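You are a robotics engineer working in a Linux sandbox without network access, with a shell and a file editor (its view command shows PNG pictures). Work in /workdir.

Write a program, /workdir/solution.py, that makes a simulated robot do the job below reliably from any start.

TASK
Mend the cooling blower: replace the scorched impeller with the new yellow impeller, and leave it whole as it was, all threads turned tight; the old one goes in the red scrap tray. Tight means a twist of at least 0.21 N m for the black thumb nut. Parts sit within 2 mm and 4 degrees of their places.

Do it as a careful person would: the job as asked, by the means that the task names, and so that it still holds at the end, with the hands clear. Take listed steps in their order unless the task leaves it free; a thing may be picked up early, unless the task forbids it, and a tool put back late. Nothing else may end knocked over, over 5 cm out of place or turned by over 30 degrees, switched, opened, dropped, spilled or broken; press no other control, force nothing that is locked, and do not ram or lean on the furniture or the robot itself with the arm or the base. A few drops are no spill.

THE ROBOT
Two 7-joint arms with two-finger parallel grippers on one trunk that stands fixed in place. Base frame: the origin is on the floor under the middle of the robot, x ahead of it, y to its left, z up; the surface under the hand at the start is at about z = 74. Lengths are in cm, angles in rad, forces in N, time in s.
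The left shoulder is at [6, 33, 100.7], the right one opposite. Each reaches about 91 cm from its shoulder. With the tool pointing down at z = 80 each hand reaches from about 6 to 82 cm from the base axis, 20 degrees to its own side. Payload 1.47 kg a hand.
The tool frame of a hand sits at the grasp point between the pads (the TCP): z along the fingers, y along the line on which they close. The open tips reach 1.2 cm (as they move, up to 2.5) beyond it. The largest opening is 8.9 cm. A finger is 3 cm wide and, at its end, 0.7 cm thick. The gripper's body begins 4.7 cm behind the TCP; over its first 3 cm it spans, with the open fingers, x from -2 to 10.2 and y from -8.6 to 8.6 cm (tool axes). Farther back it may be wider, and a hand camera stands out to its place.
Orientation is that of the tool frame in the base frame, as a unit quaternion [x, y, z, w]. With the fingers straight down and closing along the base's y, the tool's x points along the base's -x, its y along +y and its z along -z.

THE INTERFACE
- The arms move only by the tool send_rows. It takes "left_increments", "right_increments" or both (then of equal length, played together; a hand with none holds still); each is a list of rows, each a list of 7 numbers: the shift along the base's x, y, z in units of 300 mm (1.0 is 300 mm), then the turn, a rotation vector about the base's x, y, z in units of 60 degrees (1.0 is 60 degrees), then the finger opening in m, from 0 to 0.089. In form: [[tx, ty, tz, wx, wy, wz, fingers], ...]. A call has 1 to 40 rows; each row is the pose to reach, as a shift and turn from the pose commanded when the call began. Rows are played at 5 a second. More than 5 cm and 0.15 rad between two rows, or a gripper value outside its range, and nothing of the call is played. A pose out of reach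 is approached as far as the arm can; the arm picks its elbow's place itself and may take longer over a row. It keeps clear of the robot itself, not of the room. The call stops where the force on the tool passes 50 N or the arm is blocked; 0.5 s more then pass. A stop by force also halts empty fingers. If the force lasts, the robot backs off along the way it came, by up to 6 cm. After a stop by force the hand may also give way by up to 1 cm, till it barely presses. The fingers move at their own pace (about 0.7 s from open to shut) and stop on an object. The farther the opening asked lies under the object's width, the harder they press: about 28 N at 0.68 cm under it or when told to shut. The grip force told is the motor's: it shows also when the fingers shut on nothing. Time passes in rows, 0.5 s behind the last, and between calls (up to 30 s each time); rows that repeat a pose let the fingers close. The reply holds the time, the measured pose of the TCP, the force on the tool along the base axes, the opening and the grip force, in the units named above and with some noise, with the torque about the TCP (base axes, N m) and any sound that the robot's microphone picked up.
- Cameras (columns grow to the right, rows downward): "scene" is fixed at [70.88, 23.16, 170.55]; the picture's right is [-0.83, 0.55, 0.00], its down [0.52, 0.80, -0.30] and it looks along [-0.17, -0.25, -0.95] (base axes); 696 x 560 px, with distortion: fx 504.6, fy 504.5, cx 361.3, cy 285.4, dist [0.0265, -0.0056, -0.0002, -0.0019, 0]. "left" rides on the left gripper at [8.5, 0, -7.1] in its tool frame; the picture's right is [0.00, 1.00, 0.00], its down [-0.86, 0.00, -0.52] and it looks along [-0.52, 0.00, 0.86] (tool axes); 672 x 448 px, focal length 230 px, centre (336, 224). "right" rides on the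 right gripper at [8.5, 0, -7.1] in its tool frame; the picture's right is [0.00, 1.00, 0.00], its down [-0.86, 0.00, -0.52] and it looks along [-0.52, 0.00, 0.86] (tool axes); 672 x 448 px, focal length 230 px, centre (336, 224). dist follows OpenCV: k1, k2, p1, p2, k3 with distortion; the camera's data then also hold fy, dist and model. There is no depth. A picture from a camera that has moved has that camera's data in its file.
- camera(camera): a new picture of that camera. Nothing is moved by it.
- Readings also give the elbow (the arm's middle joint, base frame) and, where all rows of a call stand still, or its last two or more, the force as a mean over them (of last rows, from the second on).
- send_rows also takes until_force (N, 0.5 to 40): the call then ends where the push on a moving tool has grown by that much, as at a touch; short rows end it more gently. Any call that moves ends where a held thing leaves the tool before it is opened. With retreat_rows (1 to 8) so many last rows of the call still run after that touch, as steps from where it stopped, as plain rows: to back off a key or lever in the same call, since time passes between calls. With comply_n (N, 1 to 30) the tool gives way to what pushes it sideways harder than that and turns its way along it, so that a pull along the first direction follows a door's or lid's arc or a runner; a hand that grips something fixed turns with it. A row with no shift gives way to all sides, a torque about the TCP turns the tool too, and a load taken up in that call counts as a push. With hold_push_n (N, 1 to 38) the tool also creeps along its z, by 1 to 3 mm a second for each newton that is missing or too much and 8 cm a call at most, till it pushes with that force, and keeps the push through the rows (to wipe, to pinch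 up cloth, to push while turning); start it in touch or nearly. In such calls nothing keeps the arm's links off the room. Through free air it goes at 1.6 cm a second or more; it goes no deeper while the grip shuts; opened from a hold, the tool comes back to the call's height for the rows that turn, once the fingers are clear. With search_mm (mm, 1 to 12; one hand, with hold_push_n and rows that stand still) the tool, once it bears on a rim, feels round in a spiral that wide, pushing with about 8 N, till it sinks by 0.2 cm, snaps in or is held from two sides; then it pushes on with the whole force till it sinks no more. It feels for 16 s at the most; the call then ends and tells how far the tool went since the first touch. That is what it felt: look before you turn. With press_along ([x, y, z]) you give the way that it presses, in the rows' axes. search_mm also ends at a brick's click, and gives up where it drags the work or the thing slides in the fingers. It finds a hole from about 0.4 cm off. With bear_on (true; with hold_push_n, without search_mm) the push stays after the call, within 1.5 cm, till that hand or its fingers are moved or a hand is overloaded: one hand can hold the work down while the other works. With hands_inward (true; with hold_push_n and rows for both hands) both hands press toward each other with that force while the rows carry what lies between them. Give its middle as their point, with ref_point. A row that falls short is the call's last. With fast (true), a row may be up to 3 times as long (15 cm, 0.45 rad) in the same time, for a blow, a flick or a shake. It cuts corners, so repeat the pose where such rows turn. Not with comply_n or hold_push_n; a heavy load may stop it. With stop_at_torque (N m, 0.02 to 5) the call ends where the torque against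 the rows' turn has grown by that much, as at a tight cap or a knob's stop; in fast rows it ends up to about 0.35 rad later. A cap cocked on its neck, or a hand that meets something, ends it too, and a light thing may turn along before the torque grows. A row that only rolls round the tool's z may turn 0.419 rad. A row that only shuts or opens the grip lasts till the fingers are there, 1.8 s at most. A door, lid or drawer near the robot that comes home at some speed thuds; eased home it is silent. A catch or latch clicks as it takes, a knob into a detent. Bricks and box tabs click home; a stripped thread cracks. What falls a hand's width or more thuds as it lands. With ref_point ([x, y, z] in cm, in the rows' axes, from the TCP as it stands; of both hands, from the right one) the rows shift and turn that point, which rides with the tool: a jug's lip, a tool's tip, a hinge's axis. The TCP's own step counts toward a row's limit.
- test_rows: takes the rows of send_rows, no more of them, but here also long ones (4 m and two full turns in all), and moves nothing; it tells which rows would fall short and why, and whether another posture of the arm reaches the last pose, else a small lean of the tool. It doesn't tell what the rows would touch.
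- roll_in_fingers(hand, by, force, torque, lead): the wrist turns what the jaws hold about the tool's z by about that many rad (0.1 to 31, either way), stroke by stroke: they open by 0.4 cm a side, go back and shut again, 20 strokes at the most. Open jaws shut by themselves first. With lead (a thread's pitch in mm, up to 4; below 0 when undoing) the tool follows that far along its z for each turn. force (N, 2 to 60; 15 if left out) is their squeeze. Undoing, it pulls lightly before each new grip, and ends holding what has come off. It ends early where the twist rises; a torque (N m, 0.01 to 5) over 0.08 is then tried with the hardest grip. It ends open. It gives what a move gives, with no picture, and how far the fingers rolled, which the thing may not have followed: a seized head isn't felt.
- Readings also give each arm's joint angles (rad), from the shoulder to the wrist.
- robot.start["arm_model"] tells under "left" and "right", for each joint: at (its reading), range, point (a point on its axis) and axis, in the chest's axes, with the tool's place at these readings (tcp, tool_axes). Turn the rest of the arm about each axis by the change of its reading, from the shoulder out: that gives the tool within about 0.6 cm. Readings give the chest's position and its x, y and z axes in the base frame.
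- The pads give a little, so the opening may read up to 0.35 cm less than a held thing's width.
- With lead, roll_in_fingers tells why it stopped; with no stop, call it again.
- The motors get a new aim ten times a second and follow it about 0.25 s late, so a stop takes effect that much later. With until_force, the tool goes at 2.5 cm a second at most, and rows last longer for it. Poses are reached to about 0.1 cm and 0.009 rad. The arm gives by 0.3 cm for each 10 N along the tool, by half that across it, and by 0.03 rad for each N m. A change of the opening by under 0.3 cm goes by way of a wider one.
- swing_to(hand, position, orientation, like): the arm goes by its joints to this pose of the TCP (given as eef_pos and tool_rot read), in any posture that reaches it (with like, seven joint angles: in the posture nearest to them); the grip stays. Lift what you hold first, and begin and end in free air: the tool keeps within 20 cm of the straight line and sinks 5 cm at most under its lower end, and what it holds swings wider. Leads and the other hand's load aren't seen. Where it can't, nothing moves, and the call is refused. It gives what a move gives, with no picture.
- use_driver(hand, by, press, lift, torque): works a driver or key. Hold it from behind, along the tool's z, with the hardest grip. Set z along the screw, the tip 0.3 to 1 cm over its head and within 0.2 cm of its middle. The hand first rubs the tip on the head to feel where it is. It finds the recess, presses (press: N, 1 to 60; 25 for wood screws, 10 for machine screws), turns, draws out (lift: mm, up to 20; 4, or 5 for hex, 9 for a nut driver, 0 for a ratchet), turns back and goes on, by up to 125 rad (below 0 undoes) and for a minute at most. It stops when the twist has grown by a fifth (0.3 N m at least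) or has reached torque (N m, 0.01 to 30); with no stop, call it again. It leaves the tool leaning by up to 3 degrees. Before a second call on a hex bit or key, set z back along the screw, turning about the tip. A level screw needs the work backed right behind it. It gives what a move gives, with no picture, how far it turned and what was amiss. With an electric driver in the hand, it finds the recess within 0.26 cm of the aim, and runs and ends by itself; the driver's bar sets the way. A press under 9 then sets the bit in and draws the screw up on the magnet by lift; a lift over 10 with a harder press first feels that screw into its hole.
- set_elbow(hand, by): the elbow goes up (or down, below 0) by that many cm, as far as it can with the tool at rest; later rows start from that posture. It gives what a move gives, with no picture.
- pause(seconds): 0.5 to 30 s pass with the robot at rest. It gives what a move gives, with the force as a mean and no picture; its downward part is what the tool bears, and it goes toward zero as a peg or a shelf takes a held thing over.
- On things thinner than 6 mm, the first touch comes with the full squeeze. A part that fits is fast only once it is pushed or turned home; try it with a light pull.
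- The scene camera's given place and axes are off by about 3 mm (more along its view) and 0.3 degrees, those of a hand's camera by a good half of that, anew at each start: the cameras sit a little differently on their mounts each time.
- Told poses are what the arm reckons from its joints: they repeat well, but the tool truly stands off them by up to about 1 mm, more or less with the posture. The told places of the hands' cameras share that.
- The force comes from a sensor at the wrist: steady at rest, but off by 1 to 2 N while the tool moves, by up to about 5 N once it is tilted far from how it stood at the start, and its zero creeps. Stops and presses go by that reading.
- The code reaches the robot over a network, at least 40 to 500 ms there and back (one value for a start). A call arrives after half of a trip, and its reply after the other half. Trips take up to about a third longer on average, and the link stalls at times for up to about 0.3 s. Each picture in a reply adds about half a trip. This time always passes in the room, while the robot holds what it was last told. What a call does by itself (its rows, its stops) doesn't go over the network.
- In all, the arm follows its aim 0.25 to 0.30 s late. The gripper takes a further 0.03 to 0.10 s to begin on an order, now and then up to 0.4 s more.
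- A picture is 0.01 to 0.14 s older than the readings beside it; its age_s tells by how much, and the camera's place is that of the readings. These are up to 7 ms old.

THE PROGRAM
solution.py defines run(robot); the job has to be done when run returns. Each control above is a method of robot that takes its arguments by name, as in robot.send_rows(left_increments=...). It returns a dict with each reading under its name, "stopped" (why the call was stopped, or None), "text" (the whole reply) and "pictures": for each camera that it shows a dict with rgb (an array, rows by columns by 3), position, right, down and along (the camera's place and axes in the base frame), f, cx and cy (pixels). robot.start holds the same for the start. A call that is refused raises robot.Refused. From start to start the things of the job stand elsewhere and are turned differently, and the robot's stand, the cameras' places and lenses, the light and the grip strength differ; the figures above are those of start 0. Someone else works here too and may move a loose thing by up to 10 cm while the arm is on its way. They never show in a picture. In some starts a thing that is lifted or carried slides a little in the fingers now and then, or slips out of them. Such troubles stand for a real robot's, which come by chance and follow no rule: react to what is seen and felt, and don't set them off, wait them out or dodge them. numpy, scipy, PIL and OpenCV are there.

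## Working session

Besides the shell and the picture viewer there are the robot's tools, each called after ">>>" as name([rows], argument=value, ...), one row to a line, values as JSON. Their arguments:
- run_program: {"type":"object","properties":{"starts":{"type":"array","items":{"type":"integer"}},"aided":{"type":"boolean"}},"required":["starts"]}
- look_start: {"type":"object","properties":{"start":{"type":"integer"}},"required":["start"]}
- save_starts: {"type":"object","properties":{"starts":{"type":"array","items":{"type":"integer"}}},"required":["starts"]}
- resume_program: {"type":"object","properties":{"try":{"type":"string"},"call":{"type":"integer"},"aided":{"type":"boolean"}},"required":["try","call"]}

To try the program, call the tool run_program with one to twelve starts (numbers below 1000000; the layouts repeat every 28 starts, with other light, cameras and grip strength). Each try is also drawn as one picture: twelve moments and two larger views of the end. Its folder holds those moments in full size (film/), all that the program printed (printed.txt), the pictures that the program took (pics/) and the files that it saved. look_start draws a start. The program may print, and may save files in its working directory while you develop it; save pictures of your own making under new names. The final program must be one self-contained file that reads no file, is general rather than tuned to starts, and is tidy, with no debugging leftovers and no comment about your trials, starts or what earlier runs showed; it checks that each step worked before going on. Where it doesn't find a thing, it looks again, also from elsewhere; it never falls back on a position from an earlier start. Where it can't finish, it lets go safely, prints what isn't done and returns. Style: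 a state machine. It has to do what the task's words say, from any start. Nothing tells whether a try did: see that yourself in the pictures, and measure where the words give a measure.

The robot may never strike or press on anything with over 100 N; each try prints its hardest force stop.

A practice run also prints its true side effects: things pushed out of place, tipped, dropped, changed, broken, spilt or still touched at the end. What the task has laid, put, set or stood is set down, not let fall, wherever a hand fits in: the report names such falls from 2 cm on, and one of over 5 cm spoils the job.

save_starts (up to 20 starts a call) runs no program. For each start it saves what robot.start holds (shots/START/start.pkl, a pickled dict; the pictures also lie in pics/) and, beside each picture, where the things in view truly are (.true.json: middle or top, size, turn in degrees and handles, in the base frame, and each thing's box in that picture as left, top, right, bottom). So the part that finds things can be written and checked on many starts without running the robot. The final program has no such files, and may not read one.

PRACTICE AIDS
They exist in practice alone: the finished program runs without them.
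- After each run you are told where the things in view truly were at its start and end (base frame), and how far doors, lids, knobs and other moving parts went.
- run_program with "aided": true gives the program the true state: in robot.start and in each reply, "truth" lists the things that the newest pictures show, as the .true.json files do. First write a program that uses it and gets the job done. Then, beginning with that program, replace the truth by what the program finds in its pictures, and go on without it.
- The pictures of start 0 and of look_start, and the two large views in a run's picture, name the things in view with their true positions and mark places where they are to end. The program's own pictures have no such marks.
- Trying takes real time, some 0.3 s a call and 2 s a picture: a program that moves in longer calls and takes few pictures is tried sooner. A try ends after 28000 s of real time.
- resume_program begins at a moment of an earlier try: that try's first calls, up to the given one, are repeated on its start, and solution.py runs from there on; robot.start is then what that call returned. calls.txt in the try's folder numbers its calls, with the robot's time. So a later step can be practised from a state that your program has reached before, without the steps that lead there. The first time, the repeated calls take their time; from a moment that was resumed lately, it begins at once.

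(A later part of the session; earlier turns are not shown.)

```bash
                      if all(apart(point, other) > 1.5 for other in taken)
                      and fit_mark(view, part.kind.mark, point) is not None]
        return (at_height(min(places, key=lambda place: apart(place, near)), near[2]), 0.0) if places else None

    def locate(self, part):
        """Find a loose part from straight above; gives that view and the part's mark in it."""
        for attempt in range(4):
            if part.foot is not None:
                view = self.look_down(part.foot, 23.0)
                found = self.sight(part, view, part.foot, 14.0)
                if found:
                    moved = apart(found[0], part.foot)
                    part.foot, part.heading = found
                    mark = find_mark(view, part.kind.mark, part.foot + part.kind.height * UP, 1.2)
                    if moved < 4.0 and mark is not None:
                        return view, mark
                    if moved >= 4.0:
                        continue
            near = self.blower if part.foot is None else part.foot
            found = next(filter(None, (self.sight(part, view, near, 35.0) for view in self.survey())), None)
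            if found:
                part.foot, part.heading = found
        raise Trouble(f"the {part.name} is not to be seen")

    def pick_up(self):
        part, kind = self.part, self.part.kind
        if part is self.new and self.troubles:
            self.survey()
        sightings = [self.locate(part)]
        part.foot = at_height(sightings[0][1], part.foot[2])
        hold, pose, fits = self.choose_grip(part)
        arm = hold.arm
        arm.opening = kind.opening
        self.travel(arm, pose.raised(4.0))
        view = arm.look()
        mark = find_mark(view, kind.mark, part.foot + kind.height * UP, 1.2)
        if mark is None:
            raise Trouble(f"the {part.name} is no longer where it was seen")
        top, miss = cross_sights(sightings + [(view, mark)])
        dbg("pick", arm.side, hold.lean, pose.heading, fits, top, miss, mark, part.heading)
        if miss > 0.25:
            raise Trouble(f"the {part.name} has moved")
        on_bench = abs(top[2] - kind.height - self.blower[2]) < 0.25 or arm is self.left
        part.foot = view.slide(mark, self.blower[2] + kind.height if on_bench else top[2]) - kind.height * UP
        self.close_on(part, hold, part.foot)
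        view = arm.look()
        mark = find_mark(view, kind.mark, part.foot + kind.height * UP, 0.8)
        if mark is None:
            arm.release(kind.opening)
            raise Trouble(f"the {part.name} is not seen between the fingers")
        dbg("held", (mark - kind.height * UP - arm.place) @ arm.axes - hold.offset)
        self.hold = replace(hold, offset=(mark - kind.height * UP - arm.place) @ arm.axes,
                            twist=part.heading - arm.pose.heading)
        arm.held_width, part.foot = kind.width, None
        if self.action == "fit" and fits:
            return State.FIT
        return State.SCRAP if part is self.old else State.SET_ASIDE

    def fit(self):
        """Bring the held part over its stud and lower it on."""
        part, kind, hold, arm = self.part, self.part.kind, self.hold, self.hold.arm
        over = part.seat + (kind.entry + 1.2) * UP
        self.travel(arm, hold.pose(over, self.seat_heading(part, hold, 1)))
        view = arm.look()
        mark = find_mark(view, kind.mark, hold.foot + kind.height * UP, 1.0)
        dbg("slid", None if mark is None else mark - hold.foot)
        if kind is COVER:
            dbg("cover", fit_cover(view, hold.foot + COVER_THICKNESS * UP, self.heading), hold.foot, arm.pose.heading + hold.twist)
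        if mark is None or apart(mark, hold.foot) > 0.06:
            return self.recover(State.SET_ASIDE, Trouble(f"the {part.name} has slid in the fingers"))
        arm.align(over - 0.8 * UP, hold.offset)
        arm.shift(-1.2 * UP, pace=0.08, guard=3.0)
        dbg("entry", hold.foot - part.seat)
        if hold.foot[2] - part.seat[2] > max(kind.engaged, kind.entry - 0.5):
            arm.play([arm.row()] * 3, hold_push_n=5.0, search_mm=3.0, press_along=[0.0, 0.0, -1.0])
            dbg("searched", hold.foot - part.seat)
        if kind is not NUT:
            arm.shift((part.seat[2] - 0.4 - hold.foot[2]) * UP, pace=0.15, guard=6.0)
        dbg("seated", hold.foot - part.seat)
        if hold.foot[2] - part.seat[2] > kind.engaged or apart(hold.foot, part.seat) > 0.35:
            self.rise(arm)
            return self.recover(State.SET_ASIDE, Trouble(f"the {part.name} does not go on"))
        if kind is NUT:
            return State.START_THREAD
        self.hold, part.fitted = None, True
        arm.release(kind.opening)
        arm.shift(3.0 * UP)
        mark = find_mark(arm.look(), kind.mark, part.seat + kind.height * UP, 1.0)
        dbg("fitted", None if mark is None else mark - part.seat)
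        return State.NEXT_PART

    def start_thread(self):
        """Turn the nut under a light push until a pull shows that its thread has taken."""
        nut, hold, arm = self.part, self.hold, self.hold.arm
        stroke = self.stroke(hold)
        for _ in range(int(540.0 / stroke) + 1):
            self.turn_nut(hold, -stroke, 0.0, per_row=8.0, hold_push_n=3.0, press_along=[0.0, 0.0, -1.0])
            dbg("started", hold.foot - nut.seat)
            if self.is_threaded(arm):
                self.hold, arm.held_width, nut.fitted = None, None, True
                return State.TIGHTEN
            arm.shift(-0.8 * UP, pace=0.08, guard=3.0)
            if hold.foot[2] - nut.seat[2] > NUT.engaged:
                break
            self.regrip(hold, 1, hold.foot[2] - nut.seat[2], 0.6)
        arm.held_width = NUT.width
        return self.recover(State.SET_ASIDE, Trouble(f"the thread of the {nut.name} does not take"))

    def tighten(self):
        nut, arm = self.part, self.right
        hold = self.fitting_hold(nut)
        stroke = self.stroke(hold)
        lead = PITCH * stroke / 360.0
        for rise in np.arange(THREAD_TOP - lead, -0.5, -lead):
            self.regrip(hold, 1, max(rise, 0.0), 0.35)
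            if self.turn_nut(hold, -stroke, -lead if rise > 0 else 0.0, stop_at_torque=0.12) and rise < 0.35:
                break
        self.regrip(hold, 1, 0.0, NUT.width)
        for k in range(40):
            self.turn_nut(hold, -2.0, 0.0)
            if arm.reading("torque")[2] > self.TIGHT + 0.1 * (3 - len(self.steps)) * (len(self.steps) < 3):
                break
        arm.release(NUT.opening)
        arm.shift(2.0 * UP)
        ring = find_mark(arm.look(), BRASS_RING, nut.seat + NUT_HEIGHT * UP, 1.0)
        dbg("tight", None if ring is None else ring - nut.seat)
        return State.NEXT_PART

    def inspect(self):
        self.survey()
        return State.DONE


def run(robot):
    Job(robot).run()
E
cat > dev/debug.py <<'E'


# ---- development logging
np.set_printoptions(precision=3, suppress=True, linewidth=220)
def dbg(*a): print("   #", *[np.round(x,3) if isinstance(x,(float,np.floating)) else x for x in a])
class Logged:
    def __init__(s, r): s.r=r; s.start=r.start; s.Refused=r.Refused; s.n=0; s.seen={}
    def __getattr__(s, name):
        def call(**k):
            s.n+=1
            l=getattr(s.r,name)(**k)
            if name=='camera':
                print(f"   {s.n} camera {k['camera']} t={l['time_s']:.0f}")
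                now={(t['name'],tuple(t['centre']),t['yaw'],t['tilt']) for t in l.get('truth',[]) if 'centre' in t and any(x in t['name'] for x in ('thumb','impel','cover','tray','leaflet'))}
                for t in sorted(now):
                    if t not in s.seen: print("      truth",*t); s.seen[t]=1
                return l
            d='left' if 'left_increments' in k or k.get('hand')=='left' else 'right'
            A=Rotation.from_quat(l[d+'_tool_rot']).as_matrix()
            o={a:(np.round(b,1).tolist() if isinstance(b,list) else b) for a,b in k.items() if 'increments' not in a and a not in('ref_point','press_along')}
            extra=[x for x in l['text'].split('\n') if not x.startswith(('left','right','chest','time_s','stopped'))]
            print(f"   {s.n} {d[0]} {name if name!='send_rows' else len(k[d+'_increments'])} t={l['time_s']:.0f} p={l[d+'_eef_pos']} h={heading_of(A[:,1])+90:.1f} F={l[d+'_contact_force']} T={l[d+'_torque']} w={l[d+'_grip_width']} g={l[d+'_gripper_force']} j3={l[d+'_joint angles'][2]:.1f} {o or ''} {('STOP '+l['stopped'][:150]) if l['stopped'] else ''} {('EXTRA '+str(extra)) if extra else ''}")
            return l
        return call
def run(robot):
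    Job(Logged(robot)).run()
E
cat > dev/build.sh <<'E'
#!/bin/bash
# build.sh [debug [extra files]] : without debug, dbg(...) lines are stripped
cd /workdir
if [ "$1" = debug ]; then shift; cat dev/p[1-5]_*.py dev/debug.py "$@" > solution.py
else cat dev/p[1-5]_*.py | grep -v '^\s*dbg(' > solution.py; fi
python3 -m py_compile solution.py && wc -l solution.py
E
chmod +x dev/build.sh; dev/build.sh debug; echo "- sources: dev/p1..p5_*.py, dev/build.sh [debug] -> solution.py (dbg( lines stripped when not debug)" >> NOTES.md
```

```text
6 scene (([ 0.  , -0.15]), -179.6) left None right (([ 0.  , -0.05]), 0.4) [([0.58, 0.16]), ([-30.5, -38. ])] None 0.3
23 scene (([-0.3 , -0.15]), 0.4) left None right (([-0.95, -2.3 ]), -19.4) [([0.04, 0.19]), ([-27.6, -28.4])] [0.7 0.3] 0.3
002 [54.679 -3.029 83.26 ] [68.271 -3.064 83.26 ]
005 [54.703 -2.986 83.26 ] [68.242 -3.039 83.26 ]
007 [54.687 -3.036 83.26 ] [68.238 -3.098 83.26 ]
009 [54.67  -3.042 83.26 ] [68.292 -3.1   83.26 ]
048 [54.688 -3.028 83.26 ] [68.277 -3.088 83.26 ]
051 [54.695 -3.044 83.26 ] [68.296 -3.11  83.26 ]
211 [76.382  5.201 77.2  ] [([76.16 ,  5.247, 75.5  ])]
213 [76.473  5.118 77.2  ] [([76.5,  5. , 75.5])]
215 [76.439  5.153 77.2  ] [([76.4,  5. , 75.5])]
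003_start0/pics/002 [61.453 -3.035 84.4  ] None
003_start0/pics/005 [61.462 -2.975 84.4  ] None
003_start0/pics/007 [61.486 -3.046 84.4  ] None
004_start0/pics/099 [61.505 -3.015 84.4  ] None
004_start0/pics/102 [61.531 -3.003 84.4  ] None
004_start0/pics/104 [61.62  -3.084 86.43 ] None
192 [61.445 -2.901 87.2  ]
199 [43.826 -3.443 77.6  ]
0
1223 solution.py
```

```bash
cd /workdir && cat dev/build.sh && wc -l dev/p*.py dev/debug.py && cat dev/p1_head.py
```

```text
#!/bin/bash
# build.sh [debug [extra files]] : without debug, dbg(...) lines are stripped
cd /workdir
if [ "$1" = debug ]; then shift; cat dev/p[1-5]_*.py dev/debug.py "$@" > solution.py
else cat dev/p[1-5]_*.py | grep -v '^\s*dbg(' > solution.py; fi
python3 -m py_compile solution.py && wc -l solution.py
   65 dev/p1_head.py
  281 dev/p2_vision.py
  161 dev/p3_arm.py
  105 dev/p4_bench.py
  585 dev/p5_job.py
   26 dev/debug.py
 1223 total
"""Replace the scorched impeller of a cooling blower with the new yellow one.

Lengths are in cm and headings in degrees, in the robot's base frame.
"""
from dataclasses import dataclass, replace
from enum import Enum, auto
from typing import Callable

import cv2
import numpy as np
from scipy import ndimage
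from scipy.optimize import least_squares
from scipy.spatial.transform import Rotation

UP = np.array([0.0, 0.0, 1.0])
BENCH_ABOUT = 74.0

# The blower: heights over the bench, places in its own axes (x along its studs).
STUD_OFFSET = 6.8
IMPELLER_SEAT = 5.0
COVER_SEAT = 7.4
COVER_NUT_SEAT = 7.8
SHAFT_NUT_SEAT = 8.2
BLOWER_TOP = 10.4
PLATE_HALF = (8.8, 6.5)
DUCT_MIDDLE, DUCT_HALF = (-3.0, -6.9), (2.2, 1.8)
COVER_THICKNESS = 0.4
NUT_HEIGHT = 1.46
TRAY_SIZE, TRAY_RIM, TRAY_FLOOR = (11.0, 14.0), 3.6, 0.4

# The threads: heights over a nut's seat.
PITCH = 0.125
THREAD_TOP = 0.85
STUD_TOP = 1.2


def unit(heading):
    """The level unit vector(s) of a heading."""
    angle = np.radians(heading)
    return np.stack([np.cos(angle), np.sin(angle), np.zeros_like(angle)], -1)


def heading_of(vector):
    return float(np.degrees(np.arctan2(vector[1], vector[0])))


def wrap(angle):
    return (angle + 180.0) % 360.0 - 180.0


def turned(points, heading):
    """Points (x, y) or (x, y, z) turned about the vertical, as (x, y, z)."""
    points = np.asarray(points, float)
    level = points[..., :1] * unit(heading) + points[..., 1:2] * unit(heading + 90.0)
    return level + points[..., 2:] * UP if points.shape[-1] == 3 else level


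def at_height(point, z):
    return np.array([point[0], point[1], z], float)


def apart(a, b):
    """The level distance between points."""
    return np.linalg.norm(np.asarray(a)[..., :2] - np.asarray(b)[..., :2], axis=-1)
```

```bash
cd /workdir && cat dev/p2_vision.py
```

```text
# ------------------------------------------------------------------ pictures

class Grid:
    """A square of cells on a level plane; rows run along y, columns along x."""

    def __init__(self, middle, half, step):
        self.middle, self.step, self.n = np.array(middle, float), step, int(round(half / step))
        x, y = np.meshgrid(*[np.arange(-self.n, self.n + 1) * step] * 2)
        self.points = self.middle + np.stack([x, y, np.zeros_like(x)], -1)

    def cells(self, points):
        """Column and row of each point."""
        cells = np.round((np.asarray(points)[..., :2] - self.middle[:2]) / self.step) + self.n
        return np.clip(cells, 0, 2 * self.n).astype(np.int32)

    def read(self, values, points):
        cells = self.cells(points)
        return values[cells[..., 1], cells[..., 0]]

    def inside(self, outline):
        mask = np.zeros(self.points.shape[:2], np.uint8)
        return cv2.fillConvexPoly(mask, cv2.convexHull(self.cells(outline)), 1).astype(bool)


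class View:
    """A picture and its camera; mount is a correction (shift, turn) in the camera's axes."""

    def __init__(self, picture, mount=(0.0,) * 6):
        axes = np.array([picture["right"], picture["down"], picture["along"]], float)
        self.picture = picture
        self.position = np.asarray(picture["position"], float) + np.asarray(mount[:3]) @ axes
        self.axes = Rotation.from_rotvec(mount[3:]).as_matrix() @ axes

    def project(self, points):
        local = (np.asarray(points) - self.position) @ self.axes.T
        depth = np.maximum(local[..., 2], 0.1)
        x, y = local[..., 0] / depth, local[..., 1] / depth
        lens = self.picture
        if lens.get("dist") is not None:
            k1, k2, p1, p2, k3 = lens["dist"]
            x, y = np.clip(x, -1.2, 1.2), np.clip(y, -1.2, 1.2)
            r2 = x * x + y * y
            gain = 1 + k1 * r2 + k2 * r2 ** 2 + k3 * r2 ** 3
            x, y = (x * gain + 2 * p1 * x * y + p2 * (r2 + 2 * x * x),
                    y * gain + 2 * p2 * x * y + p1 * (r2 + 2 * y * y))
        return np.stack([lens["f"] * x + lens["cx"], lens.get("fy", lens["f"]) * y + lens["cy"]], -1)

    def colours(self, points):
        """The colours seen at an array (rows by columns) of points; black outside the picture."""
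        pixels = self.project(points).astype(np.float32)
        image = np.asarray(self.picture["rgb"], np.float32)
        return np.maximum(cv2.remap(image, pixels[..., 0], pixels[..., 1], cv2.INTER_CUBIC), 0)

    def slide(self, point, z):
        """The point at height z on the line of sight through a point."""
        ray = point - self.position
        return self.position + ray * (z - self.position[2]) / ray[2]

    def pixel_size(self, point):
        return float(np.linalg.norm(point - self.position)) / self.picture["f"]


def is_green(rgb):
    r, g, b = np.moveaxis(rgb, -1, 0)
    return (2 * g - r - b > 0.045 * (r + g + b + 30)) & (g > r) & (g > 0.98 * b)


def is_yellow(rgb):
    r, g, b = np.moveaxis(rgb, -1, 0)
    return (g - b > 0.25 * (g + 25)) & (r > 0.95 * g) & (g > 0.62 * r)


def is_red(rgb):
    r, g, b = np.moveaxis(rgb, -1, 0)
    return (r - np.maximum(g, b) > 0.22 * (r + 25)) & (g - b < 0.4 * (r - g))


def is_blue(rgb):
    r, g, b = np.moveaxis(rgb, -1, 0)
    return (b - r > 0.09 * (b + r)) & (b > 1.08 * g)


def brightness(rgb):
    return rgb.mean(-1)


def whiteness(rgb):
    return rgb.min(-1)


def brassiness(rgb):
    return np.maximum(rgb @ np.array([0.6, 0.4, -0.5], np.float32), 0)


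@dataclass(frozen=True)
class Mark:
    """A round edge on top of a part, with radii where it is light and where it is dark."""
    radius: float
    light: float
    dark: float
    shade: Callable
    contrast: float
    hidden: int = 1     # of twelve directions, so many may lack the contrast


BRASS_RING = Mark(0.63, 0.5, 0.98, brassiness, 0.22)
NEW_BORE = Mark(0.39, 0.62, 0.2, brassiness, 0.08, hidden=3)
OLD_BORE = Mark(0.39, 0.62, 0.2, brightness, 0.05, hidden=3)
INLET = Mark(2.35, 2.55, 2.17, whiteness, 0.08, hidden=5)


def spot_marks(view, mark, near, within):
    """Likely middles of a mark on the plane through near, as (contrast, point), best first."""
    step = 0.04 if within < 4 else 0.1
    grid = Grid(near, within + max(mark.light, mark.dark), step)
    shade = np.log(cv2.GaussianBlur(mark.shade(view.colours(grid.points)), (0, 0), 0.05 / step) + 12)

    def around(offset):
        return np.roll(shade, tuple(-np.round(offset[1::-1] / step).astype(int)), (0, 1))

    steps = np.sort([around(mark.light * way) - around(mark.dark * way)
                     for way in unit(np.arange(15.0, 360.0, 30.0))], 0)
    score = steps[:7].mean(0)
    peaks = (score == ndimage.maximum_filter(score, int(1.5 / step))) & (steps[mark.hidden] > mark.contrast)
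    peaks &= apart(grid.points, near) <= within
    return sorted(zip(score[peaks].tolist(), grid.points[peaks]), key=lambda peak: -peak[0])[:40]


def find_edges(view, shade, points, ways, span):
    """How far from each point along its way the picture darkens most, and how sharply."""
    offsets = np.linspace(-span, span, 61)
    step = offsets[1] - offsets[0]
    profile = shade(view.colours(points[:, None] + offsets[:, None] * ways[:, None]))
    blur = 0.6 * view.pixel_size(points[0]) / step
    fall = -ndimage.gaussian_filter1d(profile, blur, axis=1, order=1, mode="nearest")
    sharpest = fall.max(1)
    close = np.abs(np.arange(len(offsets)) - fall.argmax(1)[:, None]) <= 2.5 * blur
    weight = np.maximum(fall - 0.6 * sharpest[:, None], 0) * close + 1e-9
    return weight @ offsets / weight.sum(1), np.maximum(sharpest, 0)


def robust_fit(terms, values, strength, tolerance):
    """A linear fit that ignores strays; also gives the share of values that agree with it."""
    trust = np.minimum(strength / (np.percentile(strength, 70) + 1e-9), 1.0)
    weight = trust
    for scale in np.geomspace(5 * tolerance, tolerance, 8):
        answer = np.linalg.lstsq(terms * weight[:, None], values * weight, rcond=None)[0]
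        miss = values - terms @ answer
        weight = trust / (1 + (miss / scale) ** 2)
    return answer, float(np.mean((np.abs(miss) < 1.5 * tolerance) & (trust > 0.15)))


def fit_mark(view, mark, point):
    """The exact middle of a mark that lies about at a point, or None."""
    ways = unit(np.arange(0.0, 360.0, 5.0))
    sign = np.sign(mark.dark - mark.light)
    pixel = view.pixel_size(point)
    for _ in range(3):
        found, strength = find_edges(view, mark.shade, point + mark.radius * ways, sign * ways, 0.13 + pixel)
        (dx, dy, wider), share = robust_fit(ways + UP, sign * found, strength, 0.4 * pixel)
        point = point + [dx, dy, 0.0]
    return point if share > 0.5 and abs(wider) < 0.05 + 0.5 * pixel else None


def find_mark(view, mark, near, within):
    for _, point in spot_marks(view, mark, near, within)[:3]:
        point = fit_mark(view, mark, point)
        if point is not None:
            return point
    return None


def cross_sights(sightings):
    """The point nearest to the lines of sight of (view, point) pairs, and its widest miss."""
    across, origins = [], []
    for view, point in sightings:
        ray = (point - view.position) / np.linalg.norm(point - view.position)
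        across.append(np.eye(3) - np.outer(ray, ray))
        origins.append(across[-1] @ view.position)
    point = np.linalg.lstsq(np.vstack(across), np.hstack(origins), rcond=None)[0]
    return point, max(np.linalg.norm(a @ point - o) for a, o in zip(across, origins))


def cover_outline():
    """Evenly spaced points round the cover, anticlockwise, in the blower's axes."""
    circle = unit(np.arange(0.0, 360.0, 5.0))[:, :2]
    corners = np.vstack([5.2 * circle, 1.2 * circle + [STUD_OFFSET, 0], 1.2 * circle - [STUD_OFFSET, 0],
                         [[-5.1, -5.2]]])
    hull = cv2.convexHull(corners.astype(np.float32))[:, 0]
    hull = np.vstack([hull, hull[:1]])
    run = np.r_[0, np.cumsum(np.linalg.norm(np.diff(hull, axis=0), axis=1))]
    marks = np.linspace(0, run[-1], 140, endpoint=False)
    return np.stack([np.interp(marks, run, hull[:, 0]), np.interp(marks, run, hull[:, 1])], -1)


COVER_OUTLINE = cover_outline()


def blobs(grid, mask, least, most):
    """The points of each patch of a mask whose area lies between two bounds, largest first."""
    mask = ndimage.binary_fill_holes(ndimage.binary_closing(mask, iterations=2))
    labels, _ = ndimage.label(ndimage.binary_opening(mask, iterations=2))
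    areas = np.bincount(labels.ravel()) * grid.step ** 2
    return [grid.points[labels == k] for k in np.argsort(-areas) if k and least < areas[k] < most]


def find_blower(view, near, within):
    """The middle between the two cover nuts of the closed blower and its heading, or None."""
    rings = spot_marks(view, BRASS_RING, near, within)
    on_cover = [[-4.2, 0], [4.2, 0], [0, 4.3], [0, -4.3], [-3.5, -3.8], [3, 2.6], [-3, 2.6], [3, -2.6]]
    on_duct = np.array(DUCT_MIDDLE) + [[0, 0], [1, 1], [1, -1], [-1, 1], [-1, -1]]
    best, found = 0.0, None
    for contrast_a, a in rings:
        for contrast_b, b in rings:
            if abs(apart(a, b) - 2 * STUD_OFFSET) > 0.9 or contrast_a + contrast_b <= best:
                continue
            middle, heading = (a + b) / 2, heading_of(b - a)
            plate = middle - NUT_HEIGHT * UP
            cover = np.median(view.colours(plate + turned([on_cover], heading))[0], 0) + 1
            duct = view.colours(plate + turned([on_duct], heading))
            nuts = view.colours(np.array([a, b])[:, None] + unit(np.arange(0.0, 360.0, 45.0)))
            if is_blue(duct / cover).mean() > 0.5 and whiteness(cover) > 1.5 * np.median(brightness(nuts)):
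                best, found = contrast_a + contrast_b, (middle, heading)
    return found


def find_tray(view, near, within):
    """The corners of the tray's rim, or None."""
    grid = Grid(near, within + 10, 0.2)
    for points in blobs(grid, is_red(view.colours(grid.points)), 70, 280):
        box = cv2.minAreaRect(points[:, :2].astype(np.float32))
        spare = np.sort(box[1]) - TRAY_SIZE
        if spare.min() > -1.0 and spare.max() < 3.0:
            return np.c_[cv2.boxPoints(box), np.full(4, near[2])]
    return None


def find_yellow(view, near, within):
    """The middles of round yellow patches of an impeller's size."""
    grid = Grid(near, within + 5, 0.2)
    found = []
    for points in blobs(grid, is_yellow(view.colours(grid.points)), 12, 65):
        middle, radius = cv2.minEnclosingCircle(points[:, :2].astype(np.float32))
        if 2.8 < radius < 5.2:
            found.append(at_height(middle, near[2]))
    return found


def find_cover(view, near, within):
    """The middle and heading of a cover whose plate lies at near's height, or None."""
    grid, stencil = Grid(near, within + 10, 0.25), Grid((0, 0, 0), 9.5, 0.25)
    rgb = view.colours(grid.points)
    mat = is_green(rgb)
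    if not mat.any():
        return None
    pale = (whiteness(rgb) > 1.2 * np.median(brightness(rgb)[mat])) & ~mat & ~is_red(rgb) & ~is_yellow(rgb)
    best, found = 0.6, None
    for heading in np.arange(-180.0, 180.0, 4.0):
        shape = stencil.inside(turned(COVER_OUTLINE, heading))
        plate = shape & (apart(stencil.points, (0, 0)) > 3.6)
        border = ndimage.binary_dilation(shape, iterations=4) & ~shape
        pattern = (plate / plate.sum() - border / border.sum()).astype(np.float32)
        score = cv2.filter2D(pale.astype(np.float32), -1, pattern, borderType=cv2.BORDER_CONSTANT)
        if score.max() > best:
            best, found = score.max(), (grid.points[np.unravel_index(score.argmax(), score.shape)], heading)
    return found and fit_cover(view, *found)


def fit_cover(view, middle, heading):
    """The cover's middle and heading, refined on the edge of its plate, or None."""
    for span in (0.7, 0.4, 0.3):
        rim = turned(COVER_OUTLINE, heading)
        ways = np.cross(np.roll(rim, -1, 0) - np.roll(rim, 1, 0), UP)
        ways /= np.linalg.norm(ways, axis=1, keepdims=True)
        found, strength = find_edges(view, whiteness, middle + rim, ways, span)
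        terms = np.c_[ways[:, :2], np.cross(rim, ways)[:, 2], np.sum(rim * ways, 1)]
        (dx, dy, turn, _), share = robust_fit(terms, found, strength, 0.6 * view.pixel_size(middle))
        middle, heading = middle + [dx, dy, 0.0], heading + np.degrees(turn)
    return (middle, heading) if share > 0.5 else None
```

```bash
cd /workdir && cat dev/p3_arm.py dev/p4_bench.py
```

```text
# ------------------------------------------------------------------ arms

class Trouble(Exception):
    """A step did not work."""


class Slipped(Trouble):
    """What the hand held has left it."""


@dataclass(frozen=True)
class Pose:
    """The TCP, the heading of the hand's camera side and the lean of the fingers that way."""
    place: np.ndarray
    heading: float
    lean: float = 0.0

    @property
    def axes(self):
        ahead, lean = unit(self.heading), np.radians(self.lean)
        return np.stack([np.cos(lean) * ahead + np.sin(lean) * UP, unit(self.heading - 90.0),
                         np.sin(lean) * ahead - np.cos(lean) * UP], 1)

    def raised(self, by):
        return replace(self, place=self.place + by * UP)

    def at_least(self, z):
        return self.raised(max(z - self.place[2], 0.0))


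def tip_length(opening):
    """How far the finger tips reach beyond the TCP."""
    return float(np.interp(opening, [0.0, 1.5, 2.8, 4.0, 6.0, 7.5, 8.9], [2.44, 2.52, 2.5, 2.42, 2.11, 1.73, 1.22]))


def hand_points(opening):
    """Points on the outside of the fingers and the hand, in tool axes."""
    half, tip = opening / 2, tip_length(opening)
    points = [(x, side * (half + out), z) for x in (-1.5, 0, 1.5) for side in (-1, 1)
              for out, z in ((0, tip), (0.7, tip), (1.2, tip - 2), (2.2, tip - 4.5), (4.2, -4.7))]
    points += [(x, y, -4.7) for x in np.arange(-2, 11, 1.5) for y in np.linspace(-1, 1, 7) * (5.3 if x < 3 else 3)]
    points += [(x, y, -7.7) for x in (-6.5, -4) for y in (-2.2, 0, 2.2)]
    points += [(*(6.0 * way[:2]), z) for way in unit(np.arange(0.0, 360.0, 30.0)) for z in (-12, -16, -20, -25)]
    return np.array(points)


class Arm:
    OPEN = 8.9
    CAMERA = np.array([8.5, 0.0, -7.1])
    MAX_ROLL = 130.0

    def __init__(self, robot, side, rest):
        self.robot, self.side, self.reply = robot, side, robot.start
        model = robot.start["arm_model"][side]
        joints = np.array(model["point"])
        self.shoulder = robot.start["chest position"] + joints[0] @ np.array(robot.start["chest axes"])
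        self.span = np.linalg.norm(joints[3] - joints[0]) + np.linalg.norm(joints[4] - joints[3])
        wrist_to_tcp = model["tcp"] - joints[4]
        self.wrist_back = wrist_to_tcp @ model["tool_axes"][2]
        self.wrist_aside = np.sqrt(wrist_to_tcp @ wrist_to_tcp - self.wrist_back ** 2)
        self.rest = Pose(self.shoulder + rest, heading_of(rest))
        self.mount = np.zeros(6)
        self.opening = self.OPEN
        self.held_width = None

    def reading(self, name):
        return np.array(self.reply[f"{self.side}_{name}"], float)

    @property
    def place(self):
        return self.reading("eef_pos")

    @property
    def axes(self):
        return Rotation.from_quat(self.reading("tool_rot")).as_matrix()

    @property
    def pose(self):
        axes = self.axes
        heading = self.unwrap(heading_of(axes[:, 1]) + 90.0, self.place)
        return Pose(self.place, heading, float(np.degrees(np.arctan2(axes[2, 0], -axes[2, 2]))))

    def bearing(self, place):
        """The heading from the shoulder to a place: there the wrist is mid-range."""
        return heading_of(place - self.shoulder)

    def unwrap(self, heading, place):
        return self.bearing(place) + wrap(heading - self.bearing(place))

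    def reaches(self, pose):
        along = pose.axes[:, 2]
        line = pose.place - self.wrist_back * along - self.shoulder
        aside = np.linalg.norm(line - (line @ along) * along) - self.wrist_aside
        return (20.0 < np.hypot(aside, line @ along) < self.span - 1.0
                and abs(pose.heading - self.bearing(pose.place)) < self.MAX_ROLL)

    def look(self):
        return View(self.robot.camera(camera=self.side)["pictures"][self.side], self.mount)

    def row(self, shift=(0, 0, 0), turn=(0, 0, 0)):
        return [*(np.asarray(shift) / 30.0).tolist(), *(np.degrees(turn) / 60.0).tolist(),
                min(self.opening / 100.0, 0.089)]

    def play(self, rows, **options):
        """Play rows; True if a stop that was asked for ended them."""
        options = {name: value for name, value in options.items() if value is not None}
        self.reply = self.robot.send_rows(**{f"{self.side}_increments": rows}, **options)
        stopped = self.reply["stopped"]
        if self.held_width and self.reading("grip_width") < self.held_width / 2:
            self.held_width = None
            raise Slipped("it slipped out of the fingers")
        if stopped and "asked" not in stopped and "search_mm" not in options:
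            raise Trouble(stopped)
        return bool(stopped)

    def grip(self, opening):
        self.opening = opening
        self.play([self.row()])
        return float(self.reading("grip_width"))

    def release(self, opening):
        self.held_width = None
        self.grip(opening)

    def move(self, goal, pace=3.0):
        """Go straight to a pose through free air."""
        start = self.pose
        swing = np.hypot(goal.heading - start.heading, goal.lean - start.lean)
        count = int(max(np.linalg.norm(goal.place - start.place) / pace, swing / 7.0)) + 1
        path = [Pose(start.place + share * (goal.place - start.place),
                     start.heading + share * (goal.heading - start.heading),
                     start.lean + share * (goal.lean - start.lean)) for share in np.arange(1, count + 1) / count]
        for first in range(0, count, 24):
            place, axes = self.place, self.axes
            self.play([self.row(pose.place - place, Rotation.from_matrix(pose.axes @ axes.T).as_rotvec())
                       for pose in path[first:first + 24]])
        if np.linalg.norm(self.place - goal.place) > 0.8:
            raise Trouble(f"the {self.side} hand fell short of its aim")

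    def shift(self, by, pace=1.0, guard=None):
        """Shift the hand without turning it; True if it met a force of guard newtons first."""
        count = min(int(np.linalg.norm(by) / pace) + 1, 40)
        return self.play([self.row(np.asarray(by) * (k + 1) / count) for k in range(count)], until_force=guard)

    def align(self, target, offset, tolerance=0.03):
        """Nudge a point that rides with the tool onto a target."""
        for _ in range(5):
            miss = target - self.place - self.axes @ offset
            if np.linalg.norm(miss[:2]) < tolerance and abs(miss[2]) < 0.15:
                break
            self.shift(0.8 * miss)

    def turn_rows(self, angle, rise, per_row):
        count = int(abs(angle) / per_row) + 1
        return [self.row(share * rise * UP, share * np.radians(angle) * UP) for share in np.arange(1, count + 1) / count]

    def raise_elbow(self):
        if abs(self.reading("joint angles")[2]) > 0.5:
            self.reply = self.robot.set_elbow(hand=self.side, by=15)


# ------------------------------------------------------------------ parts and bench

@dataclass(frozen=True)
class Kind:
    """A part's shape and how it is held; heights are over its foot."""
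    mark: Mark
    radius: float
    height: float
    width: float        # between the pads
    opening: float      # of the fingers as they come and go
    tips: float         # height of the finger tips
    entry: float        # height over its seat at which it meets its stud
    engaged: float      # and below which it is on that stud


NUT = Kind(BRASS_RING, 1.4, NUT_HEIGHT, 2.8, 4.0, 0.25, STUD_TOP, THREAD_TOP + 0.13)
COVER = Kind(INLET, 8.0, 3.0, 5.6, 7.2, 0.8, STUD_TOP + COVER_THICKNESS, 0.15)
NEW_IMPELLER = Kind(NEW_BORE, 3.4, 3.2, 1.8, 3.4, 2.17, STUD_TOP + 3.2, 0.15)
OLD_IMPELLER = replace(NEW_IMPELLER, mark=OLD_BORE)


@dataclass
class Part:
    name: str
    kind: Kind
    seat: np.ndarray = None     # middle of its foot when it is fitted
    foot: np.ndarray = None     # middle of its foot while it lies loose
    heading: float = 0.0
    fitted: bool = True

    def outline(self, foot, heading):
        if self.kind is COVER:
            return foot + turned(COVER_OUTLINE[::4], heading)
        return foot + self.kind.radius * unit(np.arange(0.0, 360.0, 30.0))


@dataclass(frozen=True)
class Hold:
    """How an arm has a part: its foot in tool axes and its heading less the hand's."""
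    arm: Arm
    lean: float
    offset: np.ndarray
    twist: float = -90.0

    @classmethod
    def of(cls, arm, kind, lean):
        """A leaning hand takes the part nearer to the low corner of its pads."""
        axes = Pose(UP, 0.0, lean).axes
        inward = np.clip(0.2 / np.tan(np.radians(max(lean, 1.0))), 0.3, 1.5)
        return cls(arm, lean, [-1.5, 0.0, tip_length(kind.width)] + np.array([inward, 0.0, -kind.tips]) @ axes)

    def pose(self, foot, heading):
        pose = Pose(foot, self.arm.unwrap(heading, foot), self.lean)
        return replace(pose, place=foot - pose.axes @ self.offset)

    @property
    def foot(self):
        return self.arm.place + self.arm.axes @ self.offset


def rectangle(middle, half):
    return np.array(middle) + np.array(half) * [[1, 1], [-1, 1], [-1, -1], [1, -1]]


class Bench:
    """Where the green mat is bare and how high things stand on it."""

    def __init__(self, views, blower, heading):
        self.grid = grid = Grid(blower, 48.0, 0.4)
        fine = Grid(blower, 48.0, 0.2)
        seen = [is_green(cv2.blur(view.colours(fine.points), (3, 3))[::2, ::2]) for view in views]
        bare = np.any([ndimage.binary_opening(mask, iterations=2) for mask in seen], 0)
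        self.bare = ndimage.binary_closing(bare)
        self.top = grid.inside(grid.points[self.bare])
        self.fixed = np.zeros(bare.shape)
        for outline, height in ((rectangle((0, 0), PLATE_HALF), 0.5), (rectangle(DUCT_MIDDLE, DUCT_HALF), COVER_NUT_SEAT),
                                (COVER_OUTLINE, BLOWER_TOP)):
            self.fixed[grid.inside(blower + turned(outline, heading))] = height
        self.heights = self.room = None

    def furnish(self, tray, others, leaving=None):
        """Enter the tray and other (outline, height) pairs; what is leaving is no obstacle."""
        grid = self.grid
        heights = self.fixed.copy()
        if tray is not None:
            inside = grid.inside(tray)
            heights[inside] = TRAY_RIM
            heights[ndimage.binary_erosion(inside, iterations=2)] = TRAY_FLOOR
        for outline, height in others:
            heights = np.maximum(heights, height * grid.inside(outline))
        bare = self.bare
        if leaving is not None:
            bare = bare | ndimage.binary_dilation(grid.inside(leaving), iterations=2)
        unknown = self.top & ~bare & (heights == 0)
        heights = np.maximum(heights, np.clip(2.2 * grid.step * (ndimage.distance_transform_edt(unknown) - 1), 0, 27))
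        self.heights = ndimage.maximum_filter(heights, 3)
        self.room = grid.step * ndimage.distance_transform_edt(bare & (heights == 0))

    def clearance(self, pose, opening):
        """How far the hand stays above whatever stands under it."""
        points = pose.place + hand_points(opening) @ pose.axes.T
        under = self.grid.read(self.heights, points)
        return float(np.min(np.where(under > 0, points[:, 2] - self.grid.middle[2] - under, 9.0)))
```

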